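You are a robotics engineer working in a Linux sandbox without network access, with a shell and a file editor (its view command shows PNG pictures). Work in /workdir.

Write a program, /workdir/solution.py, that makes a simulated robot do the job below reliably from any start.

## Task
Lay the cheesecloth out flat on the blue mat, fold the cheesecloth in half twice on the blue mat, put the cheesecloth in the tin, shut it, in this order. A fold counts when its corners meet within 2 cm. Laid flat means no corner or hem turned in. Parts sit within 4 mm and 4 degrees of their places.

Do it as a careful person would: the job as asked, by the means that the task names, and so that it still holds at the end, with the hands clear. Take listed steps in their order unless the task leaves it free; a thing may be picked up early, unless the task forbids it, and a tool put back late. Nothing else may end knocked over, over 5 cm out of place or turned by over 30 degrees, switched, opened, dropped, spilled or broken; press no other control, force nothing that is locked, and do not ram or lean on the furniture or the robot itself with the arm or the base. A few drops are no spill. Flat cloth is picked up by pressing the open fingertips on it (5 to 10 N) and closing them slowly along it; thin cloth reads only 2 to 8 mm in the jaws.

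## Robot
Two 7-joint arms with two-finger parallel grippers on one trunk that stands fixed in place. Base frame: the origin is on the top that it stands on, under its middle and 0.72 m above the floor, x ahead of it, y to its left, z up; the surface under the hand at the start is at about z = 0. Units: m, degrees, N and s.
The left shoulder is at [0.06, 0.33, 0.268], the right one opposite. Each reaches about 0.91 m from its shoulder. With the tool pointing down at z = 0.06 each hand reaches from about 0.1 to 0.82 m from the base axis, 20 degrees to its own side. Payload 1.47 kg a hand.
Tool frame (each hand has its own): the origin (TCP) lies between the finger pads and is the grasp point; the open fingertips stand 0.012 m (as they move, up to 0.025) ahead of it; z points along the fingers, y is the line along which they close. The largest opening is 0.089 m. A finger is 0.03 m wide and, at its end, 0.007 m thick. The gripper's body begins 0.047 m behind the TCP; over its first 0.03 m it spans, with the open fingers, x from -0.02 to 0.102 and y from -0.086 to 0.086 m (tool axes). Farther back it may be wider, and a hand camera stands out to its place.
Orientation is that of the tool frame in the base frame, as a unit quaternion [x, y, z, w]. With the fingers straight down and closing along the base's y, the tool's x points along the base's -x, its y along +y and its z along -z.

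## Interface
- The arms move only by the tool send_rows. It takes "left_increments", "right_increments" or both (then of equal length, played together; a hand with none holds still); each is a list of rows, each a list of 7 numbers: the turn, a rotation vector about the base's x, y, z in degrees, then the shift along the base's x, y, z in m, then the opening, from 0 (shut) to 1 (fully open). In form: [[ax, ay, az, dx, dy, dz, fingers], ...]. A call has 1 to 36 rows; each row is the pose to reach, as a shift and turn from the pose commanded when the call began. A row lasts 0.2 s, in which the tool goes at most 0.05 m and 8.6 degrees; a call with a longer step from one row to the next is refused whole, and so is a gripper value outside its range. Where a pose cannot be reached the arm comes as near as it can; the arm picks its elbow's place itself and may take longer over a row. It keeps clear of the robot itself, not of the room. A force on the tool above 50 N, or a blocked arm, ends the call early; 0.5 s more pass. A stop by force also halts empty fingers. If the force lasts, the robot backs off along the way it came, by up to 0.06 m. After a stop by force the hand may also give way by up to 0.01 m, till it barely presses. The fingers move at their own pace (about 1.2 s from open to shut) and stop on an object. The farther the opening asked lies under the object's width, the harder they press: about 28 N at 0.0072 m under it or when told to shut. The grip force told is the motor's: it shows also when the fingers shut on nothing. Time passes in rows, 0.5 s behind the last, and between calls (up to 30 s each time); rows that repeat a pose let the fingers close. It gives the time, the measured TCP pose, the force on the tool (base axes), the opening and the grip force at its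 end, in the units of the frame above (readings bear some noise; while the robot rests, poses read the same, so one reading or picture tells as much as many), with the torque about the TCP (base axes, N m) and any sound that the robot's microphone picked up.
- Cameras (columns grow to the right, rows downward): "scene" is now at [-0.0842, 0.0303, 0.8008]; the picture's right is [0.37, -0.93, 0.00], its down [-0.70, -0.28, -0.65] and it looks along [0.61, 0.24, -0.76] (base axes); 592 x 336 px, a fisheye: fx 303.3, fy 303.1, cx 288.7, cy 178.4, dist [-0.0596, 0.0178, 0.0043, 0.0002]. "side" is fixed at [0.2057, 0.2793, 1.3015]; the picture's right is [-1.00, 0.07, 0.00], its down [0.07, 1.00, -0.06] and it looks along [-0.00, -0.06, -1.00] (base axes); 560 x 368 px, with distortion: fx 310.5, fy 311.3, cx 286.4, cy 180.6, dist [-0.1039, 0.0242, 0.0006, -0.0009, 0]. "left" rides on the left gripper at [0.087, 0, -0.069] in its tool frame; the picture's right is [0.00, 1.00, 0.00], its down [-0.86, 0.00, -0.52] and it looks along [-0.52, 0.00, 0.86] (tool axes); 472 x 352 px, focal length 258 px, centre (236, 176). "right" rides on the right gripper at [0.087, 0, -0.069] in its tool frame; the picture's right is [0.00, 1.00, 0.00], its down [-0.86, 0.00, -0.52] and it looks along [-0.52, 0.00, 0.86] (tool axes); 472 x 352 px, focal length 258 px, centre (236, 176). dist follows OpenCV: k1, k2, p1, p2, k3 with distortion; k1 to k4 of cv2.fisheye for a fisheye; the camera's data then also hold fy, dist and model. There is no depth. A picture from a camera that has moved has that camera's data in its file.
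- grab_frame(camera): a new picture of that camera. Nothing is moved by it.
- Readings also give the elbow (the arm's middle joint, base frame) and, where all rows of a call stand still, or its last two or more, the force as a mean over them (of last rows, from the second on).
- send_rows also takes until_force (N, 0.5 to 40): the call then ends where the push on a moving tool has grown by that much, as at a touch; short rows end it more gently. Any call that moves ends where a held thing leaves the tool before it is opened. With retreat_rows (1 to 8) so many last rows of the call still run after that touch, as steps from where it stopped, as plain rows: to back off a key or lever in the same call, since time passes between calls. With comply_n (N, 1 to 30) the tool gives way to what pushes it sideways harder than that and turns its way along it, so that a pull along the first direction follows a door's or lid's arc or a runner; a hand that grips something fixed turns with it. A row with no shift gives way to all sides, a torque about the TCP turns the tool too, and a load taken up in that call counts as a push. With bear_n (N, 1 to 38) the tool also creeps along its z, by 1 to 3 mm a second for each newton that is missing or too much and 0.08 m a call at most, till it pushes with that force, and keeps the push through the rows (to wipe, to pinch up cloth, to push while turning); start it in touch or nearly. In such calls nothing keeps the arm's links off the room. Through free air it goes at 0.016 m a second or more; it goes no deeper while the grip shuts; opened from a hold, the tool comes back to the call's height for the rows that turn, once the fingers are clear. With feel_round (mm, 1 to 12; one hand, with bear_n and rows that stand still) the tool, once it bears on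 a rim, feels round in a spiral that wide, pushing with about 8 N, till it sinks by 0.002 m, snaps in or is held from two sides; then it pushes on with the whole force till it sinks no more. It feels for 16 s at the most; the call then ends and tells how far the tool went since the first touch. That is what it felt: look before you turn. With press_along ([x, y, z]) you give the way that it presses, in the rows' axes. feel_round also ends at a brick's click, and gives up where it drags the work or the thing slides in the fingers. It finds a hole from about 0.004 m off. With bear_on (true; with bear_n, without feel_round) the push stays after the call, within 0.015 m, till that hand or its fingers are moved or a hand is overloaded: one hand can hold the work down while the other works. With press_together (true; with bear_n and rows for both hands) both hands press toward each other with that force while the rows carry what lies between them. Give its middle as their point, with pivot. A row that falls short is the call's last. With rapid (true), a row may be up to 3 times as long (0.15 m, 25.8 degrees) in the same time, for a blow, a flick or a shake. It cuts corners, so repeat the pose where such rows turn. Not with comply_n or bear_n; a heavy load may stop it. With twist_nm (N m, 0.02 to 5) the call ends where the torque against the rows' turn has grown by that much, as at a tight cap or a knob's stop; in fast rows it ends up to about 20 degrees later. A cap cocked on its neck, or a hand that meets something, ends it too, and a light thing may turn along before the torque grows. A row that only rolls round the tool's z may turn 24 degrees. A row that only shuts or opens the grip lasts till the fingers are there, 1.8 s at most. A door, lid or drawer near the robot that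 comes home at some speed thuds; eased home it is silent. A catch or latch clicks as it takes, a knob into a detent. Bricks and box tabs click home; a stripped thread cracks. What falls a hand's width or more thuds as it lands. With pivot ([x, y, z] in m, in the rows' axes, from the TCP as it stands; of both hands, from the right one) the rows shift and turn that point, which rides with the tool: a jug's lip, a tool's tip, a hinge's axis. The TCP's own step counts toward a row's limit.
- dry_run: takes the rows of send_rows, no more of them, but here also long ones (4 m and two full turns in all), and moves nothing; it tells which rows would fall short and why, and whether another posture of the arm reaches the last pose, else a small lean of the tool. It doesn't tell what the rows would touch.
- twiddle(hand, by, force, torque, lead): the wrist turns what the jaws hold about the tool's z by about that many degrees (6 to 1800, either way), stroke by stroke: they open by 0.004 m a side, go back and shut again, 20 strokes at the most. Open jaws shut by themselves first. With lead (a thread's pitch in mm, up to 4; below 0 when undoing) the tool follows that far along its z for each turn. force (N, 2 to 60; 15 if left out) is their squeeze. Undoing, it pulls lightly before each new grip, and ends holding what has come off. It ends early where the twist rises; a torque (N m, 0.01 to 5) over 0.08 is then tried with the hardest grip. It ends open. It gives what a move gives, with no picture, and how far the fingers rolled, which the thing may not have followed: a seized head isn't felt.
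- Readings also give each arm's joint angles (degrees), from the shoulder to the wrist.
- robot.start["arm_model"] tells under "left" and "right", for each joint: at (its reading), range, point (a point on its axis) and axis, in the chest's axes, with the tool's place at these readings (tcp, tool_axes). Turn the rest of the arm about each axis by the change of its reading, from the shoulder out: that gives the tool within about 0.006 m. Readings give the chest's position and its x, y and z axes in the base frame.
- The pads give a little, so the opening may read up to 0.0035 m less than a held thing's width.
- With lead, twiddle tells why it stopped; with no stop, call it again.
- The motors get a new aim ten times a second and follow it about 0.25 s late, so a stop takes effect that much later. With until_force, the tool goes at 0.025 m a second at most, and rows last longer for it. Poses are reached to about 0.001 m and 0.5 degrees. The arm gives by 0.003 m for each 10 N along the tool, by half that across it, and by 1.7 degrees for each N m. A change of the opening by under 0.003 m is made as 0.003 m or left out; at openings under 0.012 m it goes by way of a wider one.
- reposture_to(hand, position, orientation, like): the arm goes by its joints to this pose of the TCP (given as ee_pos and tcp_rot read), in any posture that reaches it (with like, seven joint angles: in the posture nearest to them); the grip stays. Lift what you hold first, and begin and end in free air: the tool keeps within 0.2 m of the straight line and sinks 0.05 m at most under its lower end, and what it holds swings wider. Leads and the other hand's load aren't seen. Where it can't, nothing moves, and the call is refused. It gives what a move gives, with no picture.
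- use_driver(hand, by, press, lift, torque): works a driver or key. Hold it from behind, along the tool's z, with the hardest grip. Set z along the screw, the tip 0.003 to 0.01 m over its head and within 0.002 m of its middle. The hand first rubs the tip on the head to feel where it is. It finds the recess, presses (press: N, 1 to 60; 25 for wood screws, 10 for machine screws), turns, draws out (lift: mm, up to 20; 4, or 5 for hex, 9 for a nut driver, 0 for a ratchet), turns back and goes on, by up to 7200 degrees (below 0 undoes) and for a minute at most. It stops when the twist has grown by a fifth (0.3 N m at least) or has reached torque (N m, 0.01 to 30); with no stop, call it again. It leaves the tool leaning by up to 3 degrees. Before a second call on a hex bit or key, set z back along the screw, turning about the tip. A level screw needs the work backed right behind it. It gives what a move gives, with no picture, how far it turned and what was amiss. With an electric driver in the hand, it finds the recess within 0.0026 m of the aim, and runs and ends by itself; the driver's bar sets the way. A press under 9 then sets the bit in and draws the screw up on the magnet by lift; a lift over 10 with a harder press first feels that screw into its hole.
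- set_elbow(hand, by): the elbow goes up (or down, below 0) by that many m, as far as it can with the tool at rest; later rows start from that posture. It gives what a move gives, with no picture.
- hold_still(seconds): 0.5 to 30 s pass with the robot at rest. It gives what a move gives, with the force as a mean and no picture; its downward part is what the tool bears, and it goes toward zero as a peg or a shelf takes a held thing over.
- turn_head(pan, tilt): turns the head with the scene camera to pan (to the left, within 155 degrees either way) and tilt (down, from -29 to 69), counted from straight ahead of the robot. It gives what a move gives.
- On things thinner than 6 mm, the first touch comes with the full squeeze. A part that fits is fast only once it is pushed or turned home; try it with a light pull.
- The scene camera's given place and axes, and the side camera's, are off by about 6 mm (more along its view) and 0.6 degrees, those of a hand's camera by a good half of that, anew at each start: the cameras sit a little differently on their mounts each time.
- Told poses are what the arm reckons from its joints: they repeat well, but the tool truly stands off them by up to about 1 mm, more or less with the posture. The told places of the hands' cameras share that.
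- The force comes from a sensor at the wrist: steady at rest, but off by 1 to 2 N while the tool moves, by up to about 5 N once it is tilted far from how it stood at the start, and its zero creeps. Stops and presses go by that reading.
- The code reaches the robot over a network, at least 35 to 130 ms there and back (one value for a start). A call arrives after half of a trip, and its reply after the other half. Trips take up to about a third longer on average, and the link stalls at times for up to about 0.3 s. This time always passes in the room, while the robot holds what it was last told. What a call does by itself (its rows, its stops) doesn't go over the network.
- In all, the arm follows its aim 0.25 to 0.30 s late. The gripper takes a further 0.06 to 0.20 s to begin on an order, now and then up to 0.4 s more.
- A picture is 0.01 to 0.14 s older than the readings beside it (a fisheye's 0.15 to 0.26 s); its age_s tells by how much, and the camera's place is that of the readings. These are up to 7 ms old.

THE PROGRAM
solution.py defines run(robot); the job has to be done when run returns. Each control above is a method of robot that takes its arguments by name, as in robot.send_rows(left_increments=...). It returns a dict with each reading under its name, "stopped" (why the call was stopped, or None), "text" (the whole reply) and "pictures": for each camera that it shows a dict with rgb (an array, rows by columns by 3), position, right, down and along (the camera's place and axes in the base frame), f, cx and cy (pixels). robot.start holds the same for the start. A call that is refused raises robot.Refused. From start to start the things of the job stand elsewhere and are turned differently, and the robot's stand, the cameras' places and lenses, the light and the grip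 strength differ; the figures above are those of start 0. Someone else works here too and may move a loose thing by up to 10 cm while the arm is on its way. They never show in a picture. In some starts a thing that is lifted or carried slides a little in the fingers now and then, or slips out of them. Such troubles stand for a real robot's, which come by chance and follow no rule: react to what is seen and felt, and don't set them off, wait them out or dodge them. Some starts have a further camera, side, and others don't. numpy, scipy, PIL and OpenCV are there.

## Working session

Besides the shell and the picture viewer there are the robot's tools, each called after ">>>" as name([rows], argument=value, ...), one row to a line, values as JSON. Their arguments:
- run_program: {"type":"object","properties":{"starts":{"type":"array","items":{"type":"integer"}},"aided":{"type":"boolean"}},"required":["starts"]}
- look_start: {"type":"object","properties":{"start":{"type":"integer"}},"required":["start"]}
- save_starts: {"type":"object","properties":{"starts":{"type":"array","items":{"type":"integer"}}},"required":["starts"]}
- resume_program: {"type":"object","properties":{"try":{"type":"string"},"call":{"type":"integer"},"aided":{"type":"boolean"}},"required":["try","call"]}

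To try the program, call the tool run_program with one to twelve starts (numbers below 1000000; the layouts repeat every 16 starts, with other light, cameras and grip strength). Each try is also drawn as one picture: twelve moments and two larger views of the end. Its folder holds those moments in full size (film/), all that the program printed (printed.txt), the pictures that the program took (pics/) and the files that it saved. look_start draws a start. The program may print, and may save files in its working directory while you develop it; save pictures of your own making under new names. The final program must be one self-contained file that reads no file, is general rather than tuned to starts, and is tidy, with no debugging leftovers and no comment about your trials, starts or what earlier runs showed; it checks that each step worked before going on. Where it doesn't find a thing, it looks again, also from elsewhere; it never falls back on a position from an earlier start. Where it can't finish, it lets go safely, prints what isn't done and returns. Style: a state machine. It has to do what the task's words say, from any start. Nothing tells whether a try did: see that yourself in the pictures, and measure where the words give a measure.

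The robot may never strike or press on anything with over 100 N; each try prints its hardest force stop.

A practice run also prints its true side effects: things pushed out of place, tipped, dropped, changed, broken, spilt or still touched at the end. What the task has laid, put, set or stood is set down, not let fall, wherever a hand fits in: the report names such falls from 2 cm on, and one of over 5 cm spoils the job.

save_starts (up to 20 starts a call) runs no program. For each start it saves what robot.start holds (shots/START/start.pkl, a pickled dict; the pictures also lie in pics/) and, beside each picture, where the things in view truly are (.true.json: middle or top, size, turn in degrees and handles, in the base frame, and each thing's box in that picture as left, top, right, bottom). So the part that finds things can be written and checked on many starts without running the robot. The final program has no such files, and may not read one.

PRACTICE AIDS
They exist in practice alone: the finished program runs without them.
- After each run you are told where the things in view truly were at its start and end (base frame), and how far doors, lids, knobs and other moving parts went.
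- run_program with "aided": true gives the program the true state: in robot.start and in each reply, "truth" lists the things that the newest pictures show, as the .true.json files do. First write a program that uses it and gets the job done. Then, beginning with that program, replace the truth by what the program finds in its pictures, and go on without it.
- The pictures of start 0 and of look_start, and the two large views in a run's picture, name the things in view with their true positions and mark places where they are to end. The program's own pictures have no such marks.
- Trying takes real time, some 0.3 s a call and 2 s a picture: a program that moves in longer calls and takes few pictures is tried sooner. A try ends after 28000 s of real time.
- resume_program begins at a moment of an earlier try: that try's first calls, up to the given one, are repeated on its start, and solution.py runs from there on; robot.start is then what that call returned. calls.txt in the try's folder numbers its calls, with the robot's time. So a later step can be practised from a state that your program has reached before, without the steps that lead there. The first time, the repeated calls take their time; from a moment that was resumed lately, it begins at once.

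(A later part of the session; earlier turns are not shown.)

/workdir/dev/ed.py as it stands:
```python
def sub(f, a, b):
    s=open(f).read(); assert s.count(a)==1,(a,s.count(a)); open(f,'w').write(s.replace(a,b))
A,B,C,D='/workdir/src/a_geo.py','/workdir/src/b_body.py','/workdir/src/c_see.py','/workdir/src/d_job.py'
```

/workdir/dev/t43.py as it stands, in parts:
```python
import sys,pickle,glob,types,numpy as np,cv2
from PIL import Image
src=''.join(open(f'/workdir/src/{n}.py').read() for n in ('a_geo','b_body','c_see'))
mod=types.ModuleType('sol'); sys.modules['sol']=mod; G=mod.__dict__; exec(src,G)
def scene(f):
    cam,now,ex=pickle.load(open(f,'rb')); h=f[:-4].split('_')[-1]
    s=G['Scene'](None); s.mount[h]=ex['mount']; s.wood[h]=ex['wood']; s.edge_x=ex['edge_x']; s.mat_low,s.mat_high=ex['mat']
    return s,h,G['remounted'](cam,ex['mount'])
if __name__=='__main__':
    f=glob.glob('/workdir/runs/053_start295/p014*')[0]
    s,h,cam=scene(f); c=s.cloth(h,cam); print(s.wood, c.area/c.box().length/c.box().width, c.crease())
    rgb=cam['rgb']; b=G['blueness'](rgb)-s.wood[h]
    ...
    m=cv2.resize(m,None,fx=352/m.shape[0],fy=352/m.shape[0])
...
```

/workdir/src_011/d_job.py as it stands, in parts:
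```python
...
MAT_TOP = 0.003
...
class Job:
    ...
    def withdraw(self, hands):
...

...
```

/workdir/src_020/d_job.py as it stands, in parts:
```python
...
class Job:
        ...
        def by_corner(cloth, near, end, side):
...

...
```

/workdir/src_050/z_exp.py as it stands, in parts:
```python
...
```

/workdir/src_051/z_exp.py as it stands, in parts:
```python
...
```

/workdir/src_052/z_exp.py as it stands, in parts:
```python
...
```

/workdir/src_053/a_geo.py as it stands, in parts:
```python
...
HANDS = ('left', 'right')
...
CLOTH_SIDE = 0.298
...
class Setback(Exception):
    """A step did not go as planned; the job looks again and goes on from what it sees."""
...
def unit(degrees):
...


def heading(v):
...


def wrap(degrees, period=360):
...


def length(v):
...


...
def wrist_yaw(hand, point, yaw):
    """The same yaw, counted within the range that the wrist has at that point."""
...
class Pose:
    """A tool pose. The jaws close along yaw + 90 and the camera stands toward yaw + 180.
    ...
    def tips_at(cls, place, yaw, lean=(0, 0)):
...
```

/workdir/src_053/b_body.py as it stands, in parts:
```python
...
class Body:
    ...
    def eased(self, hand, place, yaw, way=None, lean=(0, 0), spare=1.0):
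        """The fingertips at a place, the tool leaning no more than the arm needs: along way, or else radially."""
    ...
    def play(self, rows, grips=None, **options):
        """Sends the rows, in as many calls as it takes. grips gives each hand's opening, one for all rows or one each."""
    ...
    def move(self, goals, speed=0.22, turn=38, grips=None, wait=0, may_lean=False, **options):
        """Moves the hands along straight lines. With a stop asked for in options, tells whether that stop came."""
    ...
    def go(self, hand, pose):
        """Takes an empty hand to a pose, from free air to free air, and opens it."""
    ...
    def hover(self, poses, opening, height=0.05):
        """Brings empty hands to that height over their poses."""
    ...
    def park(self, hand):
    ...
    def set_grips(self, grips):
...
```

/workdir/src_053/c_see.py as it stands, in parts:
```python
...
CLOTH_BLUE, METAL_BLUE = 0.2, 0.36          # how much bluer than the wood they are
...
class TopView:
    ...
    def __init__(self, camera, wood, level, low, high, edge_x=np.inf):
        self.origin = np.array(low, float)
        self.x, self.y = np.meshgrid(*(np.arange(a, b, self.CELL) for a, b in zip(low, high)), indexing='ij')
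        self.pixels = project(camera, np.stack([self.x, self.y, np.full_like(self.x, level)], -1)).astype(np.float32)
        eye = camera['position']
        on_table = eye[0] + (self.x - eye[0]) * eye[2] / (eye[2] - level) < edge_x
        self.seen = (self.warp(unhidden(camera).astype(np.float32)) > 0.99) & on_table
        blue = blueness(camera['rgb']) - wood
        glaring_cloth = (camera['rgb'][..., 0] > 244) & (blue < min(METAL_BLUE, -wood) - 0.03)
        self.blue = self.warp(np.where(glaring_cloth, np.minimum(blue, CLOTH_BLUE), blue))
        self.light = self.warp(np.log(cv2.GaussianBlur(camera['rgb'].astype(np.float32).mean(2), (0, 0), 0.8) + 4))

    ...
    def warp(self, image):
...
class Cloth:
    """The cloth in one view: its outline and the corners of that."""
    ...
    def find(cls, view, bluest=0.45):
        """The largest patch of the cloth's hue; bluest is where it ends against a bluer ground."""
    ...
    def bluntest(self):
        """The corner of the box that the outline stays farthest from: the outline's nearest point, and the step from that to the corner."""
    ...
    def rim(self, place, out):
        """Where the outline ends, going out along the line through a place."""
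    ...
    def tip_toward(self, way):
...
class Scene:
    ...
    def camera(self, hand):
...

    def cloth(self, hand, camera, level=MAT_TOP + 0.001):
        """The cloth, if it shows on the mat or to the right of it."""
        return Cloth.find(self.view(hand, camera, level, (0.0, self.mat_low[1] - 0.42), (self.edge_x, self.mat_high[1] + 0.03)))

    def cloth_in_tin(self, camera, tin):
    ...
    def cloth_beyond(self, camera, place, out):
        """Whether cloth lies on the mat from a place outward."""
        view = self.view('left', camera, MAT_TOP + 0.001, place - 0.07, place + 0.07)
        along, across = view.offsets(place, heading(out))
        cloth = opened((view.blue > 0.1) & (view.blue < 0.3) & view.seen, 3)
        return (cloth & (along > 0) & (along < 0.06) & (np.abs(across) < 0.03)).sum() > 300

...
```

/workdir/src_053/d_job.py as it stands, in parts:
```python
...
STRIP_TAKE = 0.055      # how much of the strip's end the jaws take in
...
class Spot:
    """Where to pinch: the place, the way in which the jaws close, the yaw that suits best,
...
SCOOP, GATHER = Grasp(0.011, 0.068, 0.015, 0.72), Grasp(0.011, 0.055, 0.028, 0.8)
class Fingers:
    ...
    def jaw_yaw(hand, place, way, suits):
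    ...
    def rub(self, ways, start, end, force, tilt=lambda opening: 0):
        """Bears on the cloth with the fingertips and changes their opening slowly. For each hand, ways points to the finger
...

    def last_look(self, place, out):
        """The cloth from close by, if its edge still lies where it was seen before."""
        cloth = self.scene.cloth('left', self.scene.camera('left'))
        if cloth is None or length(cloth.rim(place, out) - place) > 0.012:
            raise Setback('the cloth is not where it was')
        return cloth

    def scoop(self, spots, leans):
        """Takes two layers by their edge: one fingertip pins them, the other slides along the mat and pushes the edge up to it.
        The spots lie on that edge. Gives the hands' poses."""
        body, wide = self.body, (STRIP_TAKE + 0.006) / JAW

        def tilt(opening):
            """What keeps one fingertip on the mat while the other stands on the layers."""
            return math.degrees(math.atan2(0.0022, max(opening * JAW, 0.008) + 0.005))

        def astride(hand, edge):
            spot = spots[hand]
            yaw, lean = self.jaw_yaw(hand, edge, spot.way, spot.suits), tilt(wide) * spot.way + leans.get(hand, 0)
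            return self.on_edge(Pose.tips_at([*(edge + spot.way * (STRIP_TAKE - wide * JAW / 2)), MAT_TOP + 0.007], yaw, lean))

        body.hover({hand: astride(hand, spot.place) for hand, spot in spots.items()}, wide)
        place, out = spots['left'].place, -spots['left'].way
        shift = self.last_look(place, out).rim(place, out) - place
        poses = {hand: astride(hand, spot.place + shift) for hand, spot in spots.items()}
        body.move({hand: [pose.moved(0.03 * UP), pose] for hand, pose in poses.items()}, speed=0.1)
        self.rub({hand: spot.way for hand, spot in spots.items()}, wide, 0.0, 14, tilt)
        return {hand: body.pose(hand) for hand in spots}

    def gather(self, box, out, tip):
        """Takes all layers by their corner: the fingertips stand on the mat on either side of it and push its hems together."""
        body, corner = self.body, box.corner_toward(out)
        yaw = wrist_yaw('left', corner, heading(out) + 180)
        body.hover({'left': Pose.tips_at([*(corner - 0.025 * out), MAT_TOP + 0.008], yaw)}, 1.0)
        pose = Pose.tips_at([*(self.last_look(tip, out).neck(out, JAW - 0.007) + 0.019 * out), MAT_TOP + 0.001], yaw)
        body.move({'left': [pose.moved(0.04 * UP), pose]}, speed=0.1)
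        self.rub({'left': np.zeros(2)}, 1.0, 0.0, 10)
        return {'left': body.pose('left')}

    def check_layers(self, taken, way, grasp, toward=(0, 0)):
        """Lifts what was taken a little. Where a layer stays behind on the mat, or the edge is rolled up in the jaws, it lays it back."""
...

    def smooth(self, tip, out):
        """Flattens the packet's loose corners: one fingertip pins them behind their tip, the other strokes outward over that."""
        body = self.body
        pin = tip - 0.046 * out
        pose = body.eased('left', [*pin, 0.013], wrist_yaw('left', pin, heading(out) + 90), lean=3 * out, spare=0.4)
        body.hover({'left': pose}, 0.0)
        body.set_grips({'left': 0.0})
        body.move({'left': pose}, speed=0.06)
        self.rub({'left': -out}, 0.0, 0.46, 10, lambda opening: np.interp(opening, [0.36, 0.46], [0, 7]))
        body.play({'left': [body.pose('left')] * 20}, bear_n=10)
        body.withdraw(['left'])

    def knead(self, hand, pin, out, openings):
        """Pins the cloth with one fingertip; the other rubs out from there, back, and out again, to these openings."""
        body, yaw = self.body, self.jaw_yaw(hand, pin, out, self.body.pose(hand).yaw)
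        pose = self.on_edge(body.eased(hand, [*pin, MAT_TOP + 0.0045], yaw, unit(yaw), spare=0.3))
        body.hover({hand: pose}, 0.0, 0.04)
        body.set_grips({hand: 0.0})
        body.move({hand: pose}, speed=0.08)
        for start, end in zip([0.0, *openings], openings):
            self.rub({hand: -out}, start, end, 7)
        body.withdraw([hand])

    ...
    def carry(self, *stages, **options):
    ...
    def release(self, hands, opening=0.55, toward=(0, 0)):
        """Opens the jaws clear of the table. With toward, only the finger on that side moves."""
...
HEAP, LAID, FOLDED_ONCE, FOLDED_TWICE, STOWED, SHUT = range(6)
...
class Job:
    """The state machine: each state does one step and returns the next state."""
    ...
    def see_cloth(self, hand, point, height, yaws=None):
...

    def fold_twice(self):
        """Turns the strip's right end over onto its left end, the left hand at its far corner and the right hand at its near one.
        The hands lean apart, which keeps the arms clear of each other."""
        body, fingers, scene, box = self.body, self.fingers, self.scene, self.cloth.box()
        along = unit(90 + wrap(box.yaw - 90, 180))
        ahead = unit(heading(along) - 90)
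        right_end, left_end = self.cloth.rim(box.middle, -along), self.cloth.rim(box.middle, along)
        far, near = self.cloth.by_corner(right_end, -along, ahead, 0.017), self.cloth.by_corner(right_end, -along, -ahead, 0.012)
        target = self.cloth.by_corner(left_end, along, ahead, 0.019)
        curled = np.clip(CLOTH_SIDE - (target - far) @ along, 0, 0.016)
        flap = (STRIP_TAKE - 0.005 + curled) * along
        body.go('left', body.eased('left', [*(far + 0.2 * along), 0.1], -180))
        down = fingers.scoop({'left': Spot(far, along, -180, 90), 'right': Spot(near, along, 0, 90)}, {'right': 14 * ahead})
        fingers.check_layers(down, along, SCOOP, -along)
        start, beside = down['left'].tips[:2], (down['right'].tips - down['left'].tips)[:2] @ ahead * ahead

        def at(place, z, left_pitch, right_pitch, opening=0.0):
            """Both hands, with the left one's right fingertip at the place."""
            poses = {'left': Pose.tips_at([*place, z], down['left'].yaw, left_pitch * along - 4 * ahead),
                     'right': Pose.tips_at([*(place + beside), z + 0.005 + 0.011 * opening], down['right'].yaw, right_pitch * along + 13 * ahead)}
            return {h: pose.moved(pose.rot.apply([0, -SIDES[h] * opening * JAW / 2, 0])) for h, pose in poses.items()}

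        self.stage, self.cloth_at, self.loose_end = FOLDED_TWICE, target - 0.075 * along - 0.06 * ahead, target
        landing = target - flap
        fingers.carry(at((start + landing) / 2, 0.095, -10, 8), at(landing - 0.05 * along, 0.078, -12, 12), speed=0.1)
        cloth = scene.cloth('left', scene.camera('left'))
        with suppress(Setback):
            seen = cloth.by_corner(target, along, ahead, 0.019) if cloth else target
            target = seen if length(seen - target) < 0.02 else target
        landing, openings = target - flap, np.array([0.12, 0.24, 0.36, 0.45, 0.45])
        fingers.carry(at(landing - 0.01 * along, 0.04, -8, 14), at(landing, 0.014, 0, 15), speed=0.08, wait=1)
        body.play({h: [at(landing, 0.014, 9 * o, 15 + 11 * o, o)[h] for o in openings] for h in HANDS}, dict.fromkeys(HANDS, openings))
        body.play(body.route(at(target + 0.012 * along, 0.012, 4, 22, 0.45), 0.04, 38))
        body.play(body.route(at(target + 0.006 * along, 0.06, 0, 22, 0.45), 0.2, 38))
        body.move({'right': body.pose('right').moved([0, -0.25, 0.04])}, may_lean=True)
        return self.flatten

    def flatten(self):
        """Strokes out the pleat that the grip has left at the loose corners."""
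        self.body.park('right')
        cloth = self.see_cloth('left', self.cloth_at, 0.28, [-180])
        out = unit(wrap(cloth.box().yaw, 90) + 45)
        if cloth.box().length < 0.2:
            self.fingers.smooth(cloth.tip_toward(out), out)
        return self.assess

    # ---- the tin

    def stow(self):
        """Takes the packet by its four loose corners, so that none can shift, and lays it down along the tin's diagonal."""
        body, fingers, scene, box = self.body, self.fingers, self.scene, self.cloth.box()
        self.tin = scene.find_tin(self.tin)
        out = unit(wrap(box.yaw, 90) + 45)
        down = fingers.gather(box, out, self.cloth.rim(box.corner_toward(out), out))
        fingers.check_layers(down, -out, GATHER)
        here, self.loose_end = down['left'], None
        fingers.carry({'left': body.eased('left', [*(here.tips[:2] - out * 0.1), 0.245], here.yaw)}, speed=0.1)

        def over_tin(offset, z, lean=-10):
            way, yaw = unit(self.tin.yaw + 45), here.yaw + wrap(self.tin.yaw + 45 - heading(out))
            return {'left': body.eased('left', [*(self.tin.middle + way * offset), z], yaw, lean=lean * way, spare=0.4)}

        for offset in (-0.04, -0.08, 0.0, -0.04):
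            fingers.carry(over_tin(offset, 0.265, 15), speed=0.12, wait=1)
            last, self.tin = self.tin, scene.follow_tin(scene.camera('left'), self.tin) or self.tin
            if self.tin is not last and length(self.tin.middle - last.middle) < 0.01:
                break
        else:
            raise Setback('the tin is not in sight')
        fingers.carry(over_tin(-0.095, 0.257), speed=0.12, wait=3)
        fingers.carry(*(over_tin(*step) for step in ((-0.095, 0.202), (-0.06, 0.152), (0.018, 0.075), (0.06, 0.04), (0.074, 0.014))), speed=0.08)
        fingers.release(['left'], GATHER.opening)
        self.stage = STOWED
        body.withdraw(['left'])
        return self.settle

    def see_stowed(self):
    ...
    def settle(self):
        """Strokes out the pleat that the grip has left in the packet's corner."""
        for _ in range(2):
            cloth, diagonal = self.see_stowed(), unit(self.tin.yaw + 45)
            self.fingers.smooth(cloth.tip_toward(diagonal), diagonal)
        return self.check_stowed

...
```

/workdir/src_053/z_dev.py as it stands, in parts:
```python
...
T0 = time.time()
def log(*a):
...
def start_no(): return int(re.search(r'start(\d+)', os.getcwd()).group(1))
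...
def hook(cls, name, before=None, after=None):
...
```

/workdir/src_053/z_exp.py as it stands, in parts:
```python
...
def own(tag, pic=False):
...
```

View /workdir/pics/m.png

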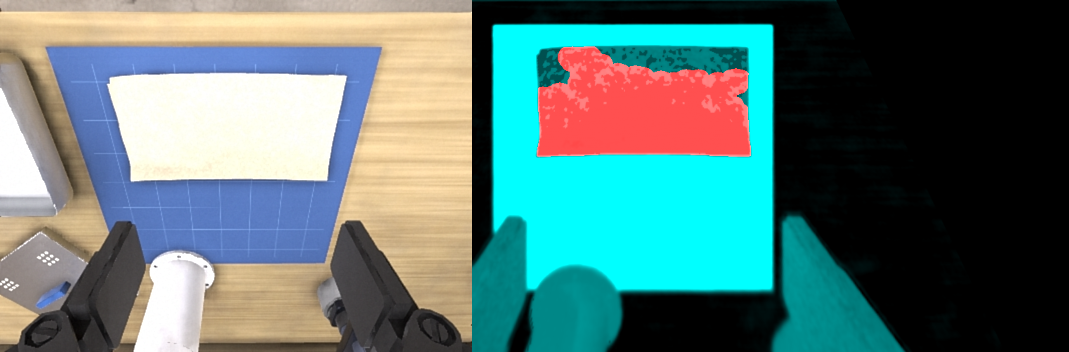

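```bash
cd /workdir/dev; cat > e54.py <<'E'
from ed import *
sub(C,'''        self.light = self.warp(np.log(''','''        self.white = self.warp(camera['rgb'].min(2)) > 235
        self.light = self.warp(np.log(''')
sub(C,'''    def cloth(self, hand, camera, level=MAT_TOP + 0.001):
        """The cloth, if it shows on the mat or to the right of it."""
        return Cloth.find(self.view(hand, camera, level, (0.0, self.mat_low[1] - 0.42), (self.edge_x, self.mat_high[1] + 0.03)))
''','''    def mat_view(self, hand, camera, low, high):
        """A view on the cloth's level. What is overexposed on the mat counts as cloth."""
        view = self.view(hand, camera, MAT_TOP + 0.001, low, high)
        view.blue[view.white & (view.y > self.mat_low[1]) & (view.y < self.mat_high[1])] = CLOTH_BLUE
        return view

    def cloth(self, hand, camera):
        """The cloth, if it shows on the mat or to the right of it."""
        return Cloth.find(self.mat_view(hand, camera, (0.0, self.mat_low[1] - 0.42), (self.edge_x, self.mat_high[1] + 0.03)))
''')
sub(C,'''        view = self.view('left', camera, MAT_TOP + 0.001, place - 0.07, place + 0.07)''','''        view = self.mat_view('left', camera, place - 0.07, place + 0.07)''')
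sub(D,'''    def last_look(self, place, out):''','''    def last_look(self, place, out, within):''')
sub(D,'''length(cloth.rim(place, out) - place) > 0.012:''','''length(cloth.rim(place, out) - place) > within:''')
sub(D,'''self.last_look(place, out).rim(place, out)''','''self.last_look(place, out, 0.012).rim(place, out)''')
sub(D,'''self.last_look(tip, out).neck''','''self.last_look(tip, out, 0.03).neck''')
s=open(D).read()
a=s.index('    def smooth(self, tip, out):'); b=s.index('    def knead(')
s=s[:a]+'''    def shut_on(self, pose):
        """Stands the left hand's shut fingertips at a pose."""
        self.body.hover({'left': pose}, 0.0)
        self.body.set_grips({'left': 0.0})
        self.body.move({'left': pose}, speed=0.06)

    def stroke(self, tip, out):
        """Flattens the packet's loose corners: one fingertip pins them behind their tip, the other strokes outward and bears down."""
        body, pin = self.body, tip - 0.05 * out
        self.shut_on(body.eased('left', [*pin, 0.013], self.jaw_yaw('left', pin, out, -180), lean=8 * out, spare=0.4))
        self.rub({'left': -out}, 0.0, 0.42, 12)
        here = body.pose('left')
        body.play({'left': [Pose.tips_at(here.tips, here.yaw, here.lean - out * 11 * min(1, k / 6)) for k in range(1, 25)]}, bear_n=10)
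        body.withdraw(['left'])

    def press(self, tip, out):
        """Presses the packet's loose corners down on each other for some seconds."""
        body, place = self.body, tip - 0.016 * out
        pose = body.eased('left', [*place, 0.012], wrist_yaw('left', place, heading(out) + 180), spare=0.4)
        self.shut_on(pose)
        body.play({'left': [pose] * 30}, bear_n=10)
        body.withdraw(['left'])

'''+s[b:]
a=s.index('    def fold_twice(self):'); b=s.index('    # ---- the tin')
s=s[:a]+'''    def fold_twice(self):
        """Lifts the strip by its right end, lays half of it down going left, and brings that end back onto the other one.
        The left hand has the far corner and the right hand the near one; they lean apart, which keeps the arms clear of each other."""
        body, fingers, scene, box = self.body, self.fingers, self.scene, self.cloth.box()
        along = unit(90 + wrap(box.yaw - 90, 180))
        ahead = unit(heading(along) - 90)
        end = self.cloth.rim(box.middle, -along)
        far, near = self.cloth.by_corner(end, -along, ahead, 0.017), self.cloth.by_corner(end, -along, -ahead, 0.012)
        body.go('left', body.eased('left', [*(far + 0.2 * along), 0.1], -180))
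        down = fingers.scoop({'left': Spot(far, along, -180, 90), 'right': Spot(near, along, 0, 90)}, {'right': 14 * ahead})
        fingers.check_layers(down, along, SCOOP, -along)
        beside, hang = (down['right'].tips - down['left'].tips)[:2] @ ahead * ahead, CLOTH_SIDE - STRIP_TAKE + 0.03

        def at(place, z):
            """Both hands, the left one's fingertips at the place."""
            return {'left': Pose.tips_at([*place, z], down['left'].yaw, -3 * along - 4 * ahead),
                    'right': Pose.tips_at([*(place + beside), z + 0.005], down['right'].yaw, -3 * along + 13 * ahead)}

        target = far + 0.06 * along
        self.stage, self.cloth_at, self.loose_end = FOLDED_TWICE, target + 0.075 * along - 0.06 * ahead, target
        fingers.carry(at(far + 0.1 * along, 0.16), at(far, hang), speed=0.15, wait=4)
        fingers.carry(*(at(far + step * along, hang - sink) for step, sink in ((0.06, 0.05), (0.16, 0.115), (0.25, 0.19))),
                      at(target + 0.11 * along, 0.078), speed=0.1)
        cloth = scene.cloth('left', scene.camera('left'))
        if cloth is None:
            raise Setback('the strip is not in sight')
        target = cloth.by_corner(target + 0.01 * along, -along, ahead, 0.019)
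        self.cloth_at, self.loose_end = target + 0.075 * along - 0.06 * ahead, target
        landing = target + (STRIP_TAKE - 0.003) * along
        fingers.carry(at(landing + 0.012 * along, 0.04), at(landing, 0.015), speed=0.08, wait=1)
        self.drop_end(along)
        body.withdraw(HANDS)
        return self.flatten

    def drop_end(self, along):
        self.fingers.rub(dict.fromkeys(HANDS, along), 0.0, 0.62, 5)

    def flatten(self):
        """Strokes out the pleat that the grip has left at the loose corners."""
        self.body.park('right')
        cloth = self.see_cloth('left', self.cloth_at, 0.28, [-180])
        out = unit(wrap(cloth.box().yaw, 90) - 45)
        if cloth.box().length < 0.2:
            self.fingers.stroke(cloth.tip_toward(out), out)
        return self.assess

'''+s[b:]
open(D,'w').write(s)
sub(D,'''        out = unit(wrap(box.yaw, 90) + 45)
        down = fingers.gather''','''        out = unit(wrap(box.yaw, 90) - 45)
        down = fingers.gather''')
sub(D,'''        for _ in range(2):
            cloth, diagonal = self.see_stowed(), unit(self.tin.yaw + 45)
            self.fingers.smooth(cloth.tip_toward(diagonal), diagonal)''','''        for treat in (self.fingers.stroke, self.fingers.press):
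            cloth, diagonal = self.see_stowed(), unit(self.tin.yaw + 45)
            treat(cloth.tip_toward(diagonal), diagonal)''')
E
python3 e54.py; cd ..; python3 dev/t43.py | head -1; cat dev/t42.py | head -40; grep -n "smooth" src/d_job.py; grep -E "scoop|smooth" runs/053_start290/moves.txt | cut -c1-260
```

```text
{'left': -0.3394026756286621} 0.9682441936857236 0.0
from load import *
st=pickle.load(open(sorted(glob.glob('../shots/*/start.pkl'))[0],'rb'))
M={h:ArmModel(h,st['arm_model'][h],np.array(st['chest position'])) for h in HANDS}
def chain(h,p):
    j,e,err=M[h].upright(p); tcp,tool,pts,ax=M[h].forward(np.radians(j))
    sh=np.r_[SHOULDER[h],0.268]; wrist=p.pos-p.rot.apply([0,0,0.25])
    P=[sh,pts[3],pts[5],p.pos-p.rot.apply([0,0,0.12])]
    return np.vstack([np.linspace(a,b,15) for a,b in zip(P,P[1:])]),j,pts
def gap(L,R):
    a,jl,pl=chain('left',L); b,jr,pr=chain('right',R); d=np.linalg.norm(a[:,None]-b,axis=2); i=np.unravel_index(d.argmin(),d.shape)
    dd=d[:30].min()
    return f'{d.min():.3f} {i[0]},{i[1]} forearm {dd:.3f} room {L.room_to(R):.3f} JL{jl.round().astype(int).tolist()} JR{jr.round().astype(int).tolist()}'
T=Pose.tips_at
print(chain('left',T([0.4,0.2,0.1],-180))[2])
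print('ok  ',gap(T([0.4139,0.405,0.06],-180,(-4,0)),T([0.30,0.40,0.0775],0,(13,22))))
print('ok  ',gap(T([0.4132,0.28,0.078],-180,(-4,-12)),T([0.299,0.28,0.082],0,(13,12))))
print('ok  ',gap(T([0.42,0.19,0.095],-180,(-4,-10)),T([0.305,0.19,0.1],0,(13,8))))
print('ok  ',gap(T([0.42,0.13,0.005],-180,(0,10)),T([0.305,0.13,0.007],0,(14,10))))
for turn in (0,15,30):
  al,ah=unit(90+turn),unit(turn); y0=0.05+0.025+0.15*math.sin(math.radians(turn)); print('turn',turn)
  for x0 in (0.42,0.39):
   for s,z in ((0,0.27),(0.05,0.2),(0.12,0.12),(0.19,0.08),(0.05,0.014)):
    p=np.array([x0,y0])+s*al
    print('  ',x0,s,z,gap(T([*p,z],-180+turn,-4*ah),T([*(p-0.113*ah),z],turn,13*ah+8*al)))
179.3 +2.9 reposture_to reposture<hover<scoop<fold_twice | r [0.3027 0.1049 0.1035] -0 [-0.  0.] g88.4 J[61, 12, 0, 119, 0, 49, -119] F[-0.1, 0.1, 0.2]
181.0 +1.7 send_rows move<hover<scoop<fold_twice | l [0.4174 0.1055 0.0592] -180 [-0.  2.] g60.8 J[23, 5, 10, 137, -3, 39, 35] F[0.6, 0.2, 0.2] | r [0.3038 0.1034 0.0634] -0 [14.  2.] g61.6 J[68, 12, -4, 130, -21, 32, -98] F[-0.2, 0.2, 0.8]
181.0 +0.0 grab_frame picture<camera<last_look<scoop<fold_twice
182.4 +1.4 send_rows move<scoop<fold_twice | l [0.4171 0.1064 0.0102] -180 [0. 2.] g60.8 J[24, 12, 9, 138, -7, 31, 38] F[0.4, -0.2, 0.2] | r [0.3031 0.1036 0.0133] -0 [14.  1.] g61.6 J[68, 20, -4, 129, -24, 26, -94] F[0.3, 0.0, 0.5]
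186.4 +4.0 send_rows rub<scoop<fold_twice | l [0.4202 0.1346 0.0041] -180 [1. 9.] g4.0 J[27, 14, 5, 137, -17, 35, 45] F[-0.1, -2.3, 13.1] | r [0.3059 0.1345 0.0073] -0 [14.  9.] g4.8 J[66, 22, -4, 129, -26, 16, -93] F[-0.9, -6.2, 11.8]
208.6 +2.1 send_rows move<hover<smooth<flatten | l [0.4016 0.3524 0.0629] -222 [2. 2.] g0.0 J[15, -12, -19, 155, -10, 34, -38] F[0.4, -0.2, 0.3]
209.4 +0.8 send_rows set_grips<smooth<flatten | l [0.4015 0.3522 0.0632] -222 [2. 2.] g0.0 J[15, -12, -19, 155, -10, 34, -37] F[0.3, -0.2, 0.3]
211.1 +1.7 send_rows move<smooth<flatten | l [0.4013 0.3528 0.0123] -223 [2. 2.] g0.0 J[16, -2, -20, 157, -7, 22, -40] F[0.6, 0.0, 0.6]
213.9 +2.8 send_rows rub<smooth<flatten | l [0.4171 0.3691 0.0051] -223 [-2. -2.] g41.6 J[13, 5, -19, 149, 8, 28, -57] F[0.0, 0.2, 7.0]
218.6 +4.7 send_rows smooth<flatten | l [0.4176 0.3693 0.0047] -223 [-2. -3.] g42.0 J[13, 6, -19, 149, 8, 28, -57] F[-0.4, 0.2, 9.7]
219.8 +1.2 send_rows move<withdraw<smooth<flatten | l [0.4153 0.3684 0.0902] -223 [-0. -0.] g40.4 J[12, -11, -18, 149, -5, 42, -45] F[0.8, 0.0, 0.2]
```

```bash
cd /workdir; python3 - <<'E'
import sys; sys.path.insert(0,'dev')
import os; os.chdir('dev')
from ed import *
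sub(D,"cloth.by_corner(target + 0.01 * along, -along, ahead, 0.019)","cloth.by_corner(target + 0.02 * along, -along, ahead, 0.019)")
E
cat > src/x25.py <<'E'
exec(open('/workdir/src/z_exp.py').read())
N = start_no()
def setup(job):
    rec = job.recover
    def recover():
        return None if time.time() - T0 > (500 if job.stage < FOLDED_ONCE else 1100) else rec()
    job.recover = recover
def drop_end(self, along):
    log('RES V', N % 2); own('landed', True)
    if N % 2: self.fingers.release(HANDS, 0.62, -along)
    else: self.fingers.rub(dict.fromkeys(HANDS, along), 0.0, 0.62, 5)
Job.drop_end = drop_end
hook(Job, 'fold_twice', before=lambda s: own('strip'))
hook(Fingers, 'stroke', before=lambda s, *a: own('prestroke'))
hook(Fingers, 'press', before=lambda s, *a: own('prepress'))
hook(Job, 'stow', before=lambda s: own('onmat'))
hook(Job, 'take_lid', before=lambda s: own('final'))
hook(Cloth, 'crease', after=lambda s, r, *a: log(f'     crease {r:.3f} blunt {length(s.bluntest()[1]):.3f}'))
E
sh build.sh x25; for n in 0 1 13 14; do (timeout 250 python3 dev/mock.py $n > /tmp/mock$n.txt 2>&1 &) ; done; sleep 45; tail -n 4 /tmp/mock*.txt; grep -h "room" /tmp/mock/000_start{0,1,13,14}/log.txt | sort | head -3
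```

```text
==> /tmp/mock0.txt <==

==> /tmp/mock1.txt <==

==> /tmp/mock13.txt <==

==> /tmp/mock14.txt <==

==> /tmp/mock2.txt <==
The cloth lies folded in the shut tin.
['check_shut'] 36

==> /tmp/mock4.txt <==
The cloth lies folded in the shut tin.
['check_shut'] 34

==> /tmp/mock_0.txt <==
The cloth lies folded in the shut tin.
['check_shut'] 26

==> /tmp/mock_1.txt <==
The cloth lies folded in the shut tin.
['check_shut'] 24

==> /tmp/mock_13.txt <==
The cloth lies folded in the shut tin.
['check_shut'] 29

==> /tmp/mock_14.txt <==
The cloth lies folded in the shut tin.
['check_shut'] 25

==> /tmp/mock_2.txt <==
The cloth lies folded in the shut tin.
['check_shut'] 28

==> /tmp/mock_4.txt <==
The cloth lies folded in the shut tin.
['check_shut'] 34
     room 0.046
     room 0.050
     room 0.050
```

```bash
sleep 15; tail -n 4 /tmp/mock{0,1,13,14}.txt; grep -h "room" /tmp/mock/000_start{0,1,13,14}/log.txt | sort | head -3; tail -3 /tmp/mock/000_start0/log.txt; grep fold_twice /tmp/mock/000_start1/moves.txt | cut -c1-280; nproc
```

```text
==> /tmp/mock0.txt <==
The cloth lies folded in the shut tin.
['check_shut'] 63

==> /tmp/mock1.txt <==
The cloth lies folded in the shut tin.
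['check_shut'] 65

==> /tmp/mock13.txt <==
The cloth lies folded in the shut tin.
['check_shut'] 64

==> /tmp/mock14.txt <==
     room 0.046
     room 0.050
     room 0.050
     lid (B([0.402  0.5393] yaw 90.0 0.0820 x 0.0160 top 0.0000), B([0.4019 0.5389] yaw 90.0 0.2240 x 0.2240 top 0.0565))
PRINT The cloth lies folded in the shut tin.
PRINT ['check_shut'] 63
136.9 +1.4 send_rows move<go<fold_twice | l [0.386  0.2769 0.1   ] -180 [0. 0.] g88.7 J[16, -18, -6, 154, -3, 44, 11] F[0.0, 0.0, 0.0]
139.9 +3.0 reposture_to reposture<hover<scoop<fold_twice | r [0.276  0.1014 0.1034] 0 [0. 0.] g88.7 J[63, 10, 0, 123, 0, 48, -117] F[0.0, 0.0, 0.0]
141.5 +1.6 send_rows move<hover<scoop<fold_twice | l [0.386  0.1014 0.06  ] -180 [0. 2.] g61.0 J[26, 1, 9, 142, -3, 38, 38] F[0.0, 0.0, 0.0] | r [0.276  0.1014 0.0634] 0 [14.  2.] g61.0 J[70, 10, -3, 132, -22, 32, -95] F[0.0, 0.0, 0.0]
141.6 +0.1 grab_frame picture<camera<last_look<scoop<fold_twice
142.8 +1.2 send_rows move<scoop<fold_twice | l [0.386  0.1014 0.01  ] -180 [0. 2.] g61.0 J[27, 9, 9, 143, -6, 29, 40] F[0.0, 0.0, 0.0] | r [0.276  0.1014 0.0134] -0 [14.  2.] g61.0 J[71, 18, -4, 132, -26, 25, -90] F[0.0, 0.0, 0.0]
146.2 +3.4 send_rows rub<scoop<fold_twice | l [0.386  0.1319 0.01  ] -180 [ 0. 10.] g3.0 J[28, 9, 6, 142, -15, 36, 48] F[0.0, 0.0, 0.0] | r [0.276  0.1319 0.0134] 0 [14. 10.] g3.0 J[71, 19, -5, 133, -28, 15, -88] F[0.0, 0.0, 0.0]
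147.8 +1.6 send_rows move<check_layers<fold_twice | l [0.386  0.1719 0.078 ] -180 [ 0. 10.] g3.0 J[26, -5, 5, 144, -11, 46, 38] F[0.0, 0.0, 0.0] | r [0.276  0.1719 0.0814] 0 [14. 10.] g3.0 J[69, 15, 0, 124, -20, 28, -94] F[0.0, 0.0, 0.0]
147.9 +0.1 grab_frame picture<camera<check_layers<fold_twice
151.1 +3.2 send_rows move<carry<fold_twice | l [0.386  0.0769 0.273 ] -180 [-4. -3.] g3.0 J[29, -12, 5, 117, 6, 76, 33] F[0.0, 0.0, 0.0] | r [0.276  0.0769 0.278 ] 0 [13. -3.] g3.0 J[69, -6, 0, 112, -14, 72, -107] F[0.0, 0.0, 0.0]
155.7 +4.6 send_rows move<carry<fold_twice | l [0.386  0.2469 0.078 ] -180 [-4. -3.] g3.0 J[21, -11, -9, 151, 3, 43, 10] F[0.0, 0.0, 0.0] | r [0.276  0.2469 0.083 ] 0 [13. -3.] g3.0 J[73, 35, 2, 90, -17, 56, -96] F[0.0, 0.0, 0.0]
155.8 +0.1 grab_frame picture<camera<fold_twice
158.4 +2.6 send_rows move<carry<fold_twice | l [0.376  0.1469 0.015 ] -180 [-4. -3.] g3.0 J[29, 4, -1, 149, 9, 30, 20] F[0.0, 0.0, 0.0] | r [0.266  0.1469 0.02  ] 0 [13. -3.] g3.0 J[71, 24, 0, 118, -22, 38, -92] F[0.0, 0.0, 0.0]
158.5 +0.1 grab_frame picture<snap<own<drop_end<fold_twice
160.3 +1.8 send_rows release<drop_end<fold_twice | l [0.376  0.1194 0.0164] -180 [-4. -3.] g55.0 J[31, 6, 1, 146, 9, 31, 24] F[0.0, 0.0, 0.0] | r [0.266  0.1194 0.0214] 0 [13. -3.] g55.0 J[70, 20, -1, 124, -23, 36, -92] F[0.0, 0.0, 0.0]
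161.3 +1.0 send_rows move<withdraw<fold_twice | l [0.376  0.1194 0.0664] -180 [-4. -3.] g55.0 J[31, -2, 0, 144, 7, 40, 26] F[0.0, 0.0, 0.0] | r [0.266  0.1194 0.0714] 0 [13. -3.] g55.0 J[70, 14, 1, 123, -20, 43, -95] F[0.0, 0.0, 0.0]
162.9 +1.6 send_rows move<withdraw<fold_twice | r [ 0.266  -0.0806  0.1114] 0 [13. -3.] g55.0 J[63, -25, -6, 158, -22, 44, -106] F[0.0, 0.0, 0.0]
2
```

>>> run_program(starts=[304,305,306,307,308,309,310,313,316,317,318,319], aided=true)

```text
start 304: the program ran to its end; ended at 409 s after 207 calls; force stops 0; side effects: none; picture: runs/054_start304/film.png
truly, at the start (base frame, m): cheesecloth middle [0.357, -0.159, 0.017], its own corners [[0.275, -0.187, 0.003], [0.284, -0.099, 0.001], [0.316, -0.063, 0.001], [0.497, -0.163, 0.002]], 32% lying open; blue mat top [0.325, 0.2, 0.003], turned 90.0 degrees; tin top [0.402, 0.54, 0.004], turned 90.0 degrees; tin lid middle [0.073, 0.624, 0.02], turned 43.0 degrees
truly, at the end (base frame, m): cheesecloth middle [0.418, 0.543, 0.01], its own corners [[0.493, 0.591, 0.005], [0.485, 0.609, 0.005], [0.488, 0.618, 0.007], [0.487, 0.616, 0.005]], 26% lying open; blue mat top [0.325, 0.2, 0.003], turned 90.0 degrees; tin top [0.402, 0.54, 0.004], turned 90.0 degrees; tin lid middle [0.402, 0.539, 0.058], turned 90.0 degrees; tin middle [0.402, 0.54, 0.025], turned 90.0 degrees
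stow: a layer was missed
take_lid: the handle was missed
shut: the lid does not go down over the rim
The cloth lies folded in the shut tin.
['check_shut'] 1155

start 305: the program ran to its end; ended at 349 s after 171 calls; force stops 0; side effects: cloth lid is still touched; picture: runs/054_start305/film.png
truly, at the start (base frame, m): cheesecloth middle [0.208, -0.137, 0.018], its own corners [[0.127, -0.19, 0.001], [0.116, -0.099, 0.001], [0.158, -0.024, 0.002], [0.363, -0.167, 0.001]], 37% lying open; blue mat top [0.225, 0.25, 0.003], turned 90.0 degrees; tin top [0.302, 0.59, 0.004], turned 90.0 degrees; tin lid middle [0.007, 0.719, 0.02], turned -37.0 degrees; tin middle [0.302, 0.59, 0.025], turned 90.0 degrees
truly, at the end (base frame, m): cheesecloth middle [0.286, 0.565, 0.022], its own corners [[0.312, 0.571, 0.01], [0.35, 0.586, 0.005], [0.367, 0.663, 0.005], [0.349, 0.659, 0.005]], 29% lying open; blue mat top [0.225, 0.25, 0.003], turned 90.0 degrees; tin top [0.302, 0.592, 0.004], turned 90.0 degrees; tin lid middle [0.303, 0.591, 0.06], turned -90.0 degrees; tin middle [0.302, 0.592, 0.025], turned 90.0 degrees
shut: the lid does not go down over the rim
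['shut'] 1125

start 306: the program ran to its end; ended at 354 s after 188 calls; force stops 0; side effects: none; picture: runs/054_start306/film.png
truly, at the start (base frame, m): cheesecloth middle [0.231, -0.187, 0.016], its own corners [[0.134, -0.193, 0.004], [0.153, -0.105, 0.001], [0.207, -0.071, 0.001], [0.358, -0.258, 0.002]], 36% lying open; blue mat top [0.275, 0.25, 0.003], turned 90.0 degrees; tin top [0.352, 0.59, 0.004], turned 90.0 degrees; tin lid middle [0.025, 0.634, 0.02], turned 78.0 degrees; tin middle [0.352, 0.59, 0.025], turned 90.0 degrees
truly, at the end (base frame, m): cheesecloth middle [0.349, 0.569, 0.017], its own corners [[0.416, 0.632, 0.006], [0.298, 0.593, 0.006], [0.427, 0.664, 0.005], [0.396, 0.644, 0.005]], 29% lying open; blue mat top [0.275, 0.25, 0.003], turned 90.0 degrees; tin top [0.352, 0.59, 0.004], turned 90.0 degrees; tin lid middle [0.352, 0.59, 0.058], turned 90.0 degrees; tin middle [0.352, 0.59, 0.025], turned 90.0 degrees
take_lid: the handle was missed
The cloth lies folded in the shut tin.
['check_shut'] 1089

start 307: the program ran to its end; ended at 314 s after 160 calls; force stops 0; side effects: none; picture: runs/054_start307/film.png
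truly, at the start (base frame, m): cheesecloth middle [0.307, -0.122, 0.019], its own corners [[0.234, -0.184, 0.001], [0.236, -0.085, 0.001], [0.239, -0.028, 0.008], [0.46, -0.141, 0.002]], 37% lying open; blue mat top [0.275, 0.25, 0.003], turned 90.0 degrees; tin top [0.352, 0.59, 0.004], turned 90.0 degrees; tin lid middle [0.002, 0.628, 0.02], turned 73.0 degrees; tin middle [0.352, 0.59, 0.025], turned 90.0 degrees
truly, at the end (base frame, m): cheesecloth middle [0.357, 0.59, 0.01], its own corners [[0.431, 0.645, 0.007], [0.428, 0.65, 0.005], [0.434, 0.658, 0.006], [0.417, 0.669, 0.005]], 26% lying open; blue mat top [0.275, 0.25, 0.003], turned 90.0 degrees; tin top [0.352, 0.59, 0.004], turned 90.0 degrees; tin lid middle [0.352, 0.589, 0.058], turned 90.0 degrees; tin middle [0.352, 0.59, 0.025], turned 90.0 degrees
The cloth lies folded in the shut tin.
['check_shut'] 932

start 308: the program ran to its end; ended at 332 s after 158 calls; force stops 0; side effects: none; picture: runs/054_start308/film.png
truly, at the start (base frame, m): cheesecloth middle [0.307, -0.13, 0.018], its own corners [[0.217, -0.14, 0.001], [0.213, -0.053, 0.001], [0.297, -0.02, 0.001], [0.443, -0.204, 0.001]], 36% lying open; blue mat top [0.325, 0.25, 0.003], turned 90.0 degrees; tin top [0.402, 0.59, 0.004], turned 90.0 degrees; tin lid middle [-0.012, 0.582, 0.02], turned 94.0 degrees; tin middle [0.402, 0.59, 0.025], turned 90.0 degrees
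truly, at the end (base frame, m): cheesecloth middle [0.414, 0.569, 0.014], its own corners [[0.48, 0.605, 0.007], [0.472, 0.637, 0.007], [0.483, 0.659, 0.005], [0.446, 0.636, 0.006]], 25% lying open; blue mat top [0.325, 0.25, 0.003], turned 90.0 degrees; tin top [0.402, 0.59, 0.004], turned 90.0 degrees; tin lid middle [0.402, 0.591, 0.058], turned 90.0 degrees; tin middle [0.402, 0.59, 0.025], turned 90.0 degrees
The cloth lies folded in the shut tin.
['check_shut'] 962

start 309: the program ran to its end; ended at 341 s after 162 calls; force stops 0; side effects: none; picture: runs/054_start309/film.png
truly, at the start (base frame, m): cheesecloth middle [0.374, -0.121, 0.015], its own corners [[0.289, -0.142, 0.009], [0.271, -0.061, 0.001], [0.341, -0.014, 0.001], [0.516, -0.133, 0.012]], 34% lying open; blue mat top [0.325, 0.25, 0.003], turned 90.0 degrees; tin top [0.402, 0.59, 0.004], turned 90.0 degrees; tin lid middle [0.088, 0.622, 0.02], turned 164.0 degrees
truly, at the end (base frame, m): cheesecloth middle [0.408, 0.583, 0.013], its own corners [[0.48, 0.642, 0.005], [0.46, 0.651, 0.005], [0.472, 0.665, 0.005], [0.461, 0.653, 0.006]], 25% lying open; blue mat top [0.325, 0.25, 0.003], turned 90.0 degrees; tin top [0.402, 0.59, 0.004], turned 90.0 degrees; tin lid middle [0.401, 0.591, 0.058], turned -90.0 degrees; tin middle [0.402, 0.59, 0.025], turned 90.0 degrees
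The cloth lies folded in the shut tin.
['check_shut'] 1067

start 310: the program ran to its end; ended at 217 s after 104 calls; force stops 0; side effects: none; picture: runs/054_start310/film.png
truly, at the start (base frame, m): cheesecloth middle [0.391, -0.155, 0.019], its own corners [[0.297, -0.158, 0.002], [0.332, -0.068, 0.001], [0.385, -0.034, 0.001], [0.516, -0.242, 0.001]], 36% lying open; blue mat top [0.325, 0.2, 0.003], turned 90.0 degrees; tin top [0.402, 0.54, 0.004], turned 90.0 degrees; tin lid middle [0.097, 0.535, 0.02], turned 104.0 degrees
truly, at the end (base frame, m): cheesecloth middle [0.363, 0.115, 0.008], its own corners [[0.421, 0.031, 0.009], [0.451, 0.063, 0.007], [0.448, 0.081, 0.006], [0.426, 0.106, 0.006]], 29% lying open; blue mat top [0.325, 0.2, 0.003], turned 90.0 degrees; tin top [0.402, 0.54, 0.004], turned 90.0 degrees; tin lid middle [0.097, 0.535, 0.02], turned 104.0 degrees
assess: the cloth does not lie as it should
['assess'] 690

start 313: the program ran to its end; ended at 311 s after 159 calls; force stops 0; side effects: none; picture: runs/054_start313/film.png
truly, at the start (base frame, m): cheesecloth middle [0.343, -0.253, 0.016], its own corners [[0.255, -0.277, 0.005], [0.249, -0.187, 0.001], [0.302, -0.149, 0.001], [0.474, -0.271, 0.004]], 32% lying open; blue mat top [0.325, 0.2, 0.003], turned 90.0 degrees; tin top [0.402, 0.54, 0.004], turned 90.0 degrees; tin lid middle [0.083, 0.559, 0.02], turned -63.0 degrees
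truly, at the end (base frame, m): cheesecloth middle [0.403, 0.528, 0.015], its own corners [[0.484, 0.595, 0.006], [0.387, 0.58, 0.005], [0.475, 0.615, 0.006], [0.475, 0.611, 0.005]], 27% lying open; blue mat top [0.325, 0.2, 0.003], turned 90.0 degrees; tin top [0.402, 0.54, 0.004], turned 90.0 degrees; tin lid middle [0.402, 0.54, 0.058], turned -90.0 degrees; tin middle [0.402, 0.54, 0.025], turned 90.0 degrees
The cloth lies folded in the shut tin.
['check_shut'] 979

start 316: the program ran to its end; ended at 380 s after 189 calls; force stops 0; side effects: none; picture: runs/054_start316/film.png
truly, at the start (base frame, m): cheesecloth middle [0.169, -0.117, 0.016], its own corners [[0.076, -0.124, 0.002], [0.077, -0.037, 0.001], [0.181, 0.001, 0.001], [0.295, -0.201, 0.002]], 35% lying open; blue mat top [0.225, 0.25, 0.003], turned 90.0 degrees; tin top [0.302, 0.59, 0.004], turned 90.0 degrees; tin lid middle [0.034, 0.649, 0.02], turned 82.0 degrees; tin middle [0.302, 0.59, 0.025], turned 90.0 degrees
truly, at the end (base frame, m): cheesecloth middle [0.309, 0.587, 0.011], its own corners [[0.388, 0.643, 0.013], [0.386, 0.65, 0.005], [0.377, 0.66, 0.005], [0.347, 0.641, 0.008]], 27% lying open; blue mat top [0.225, 0.25, 0.003], turned 90.0 degrees; tin top [0.302, 0.59, 0.004], turned 90.0 degrees; tin lid middle [0.302, 0.589, 0.058], turned 90.0 degrees; tin middle [0.302, 0.59, 0.025], turned 90.0 degrees
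The cloth lies folded in the shut tin.
['check_shut'] 1269

start 317: the program ran to its end; ended at 239 s after 106 calls; force stops 0; side effects: none; picture: runs/054_start317/film.png
truly, at the start (base frame, m): cheesecloth middle [0.237, -0.185, 0.018], its own corners [[0.155, -0.244, 0.003], [0.156, -0.139, 0.001], [0.166, -0.095, 0.001], [0.389, -0.193, 0.002]], 36% lying open; blue mat top [0.275, 0.15, 0.003], turned 90.0 degrees; tin top [0.352, 0.49, 0.004], turned 90.0 degrees; tin lid middle [0.044, 0.563, 0.02], turned 48.0 degrees; tin middle [0.352, 0.49, 0.025], turned 90.0 degrees
truly, at the end (base frame, m): cheesecloth middle [0.362, 0.076, 0.009], its own corners [[0.404, -0.016, 0.006], [0.436, 0.009, 0.004], [0.435, 0.011, 0.006], [0.43, 0.022, 0.006]], 28% lying open; blue mat top [0.275, 0.15, 0.003], turned 90.0 degrees; tin top [0.352, 0.49, 0.004], turned 90.0 degrees; tin lid middle [0.044, 0.563, 0.02], turned 48.0 degrees; tin middle [0.352, 0.49, 0.025], turned 90.0 degrees
assess: the cloth does not lie as it should
['assess'] 744

start 318: the program ran to its end; ended at 320 s after 158 calls; force stops 0; side effects: none; picture: runs/054_start318/film.png
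truly, at the start (base frame, m): cheesecloth middle [0.354, -0.195, 0.018], its own corners [[0.252, -0.19, 0.001], [0.313, -0.118, 0.001], [0.398, -0.07, 0.008], [0.459, -0.304, 0.002]], 37% lying open; blue mat top [0.325, 0.15, 0.003], turned 90.0 degrees; tin top [0.402, 0.49, 0.004], turned 90.0 degrees; tin lid middle [0.092, 0.561, 0.02], turned -90.0 degrees
truly, at the end (base frame, m): cheesecloth middle [0.396, 0.494, 0.008], its own corners [[0.475, 0.556, 0.009], [0.472, 0.559, 0.008], [0.474, 0.554, 0.017], [0.478, 0.549, 0.01]], 26% lying open; blue mat top [0.325, 0.15, 0.003], turned 90.0 degrees; tin top [0.402, 0.49, 0.004], turned 90.0 degrees; tin lid middle [0.402, 0.489, 0.058], turned -90.0 degrees; tin middle [0.402, 0.49, 0.025], turned 90.0 degrees
The cloth lies folded in the shut tin.
['check_shut'] 985

start 319: the program ran to its end; ended at 366 s after 171 calls; force stops 0; side effects: none; picture: runs/054_start319/film.png
truly, at the start (base frame, m): cheesecloth middle [0.226, -0.141, 0.019], its own corners [[0.14, -0.136, 0.003], [0.178, -0.038, 0.001], [0.241, -0.032, 0.001], [0.311, -0.211, 0.001]], 27% lying open; blue mat top [0.275, 0.25, 0.003], turned 90.0 degrees; tin top [0.352, 0.59, 0.004], turned 90.0 degrees; tin lid middle [0.039, 0.626, 0.02], turned -162.0 degrees; tin middle [0.352, 0.59, 0.025], turned 90.0 degrees
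truly, at the end (base frame, m): cheesecloth middle [0.367, 0.169, 0.009], its own corners [[0.401, 0.082, 0.004], [0.431, 0.108, 0.004], [0.437, 0.106, 0.036], [0.416, 0.116, 0.007]], 27% lying open; blue mat top [0.275, 0.25, 0.003], turned 90.0 degrees; tin top [0.352, 0.59, 0.004], turned 90.0 degrees; tin lid middle [0.039, 0.626, 0.02], turned -162.0 degrees
stow: a layer was missed
['stow'] 1282
```

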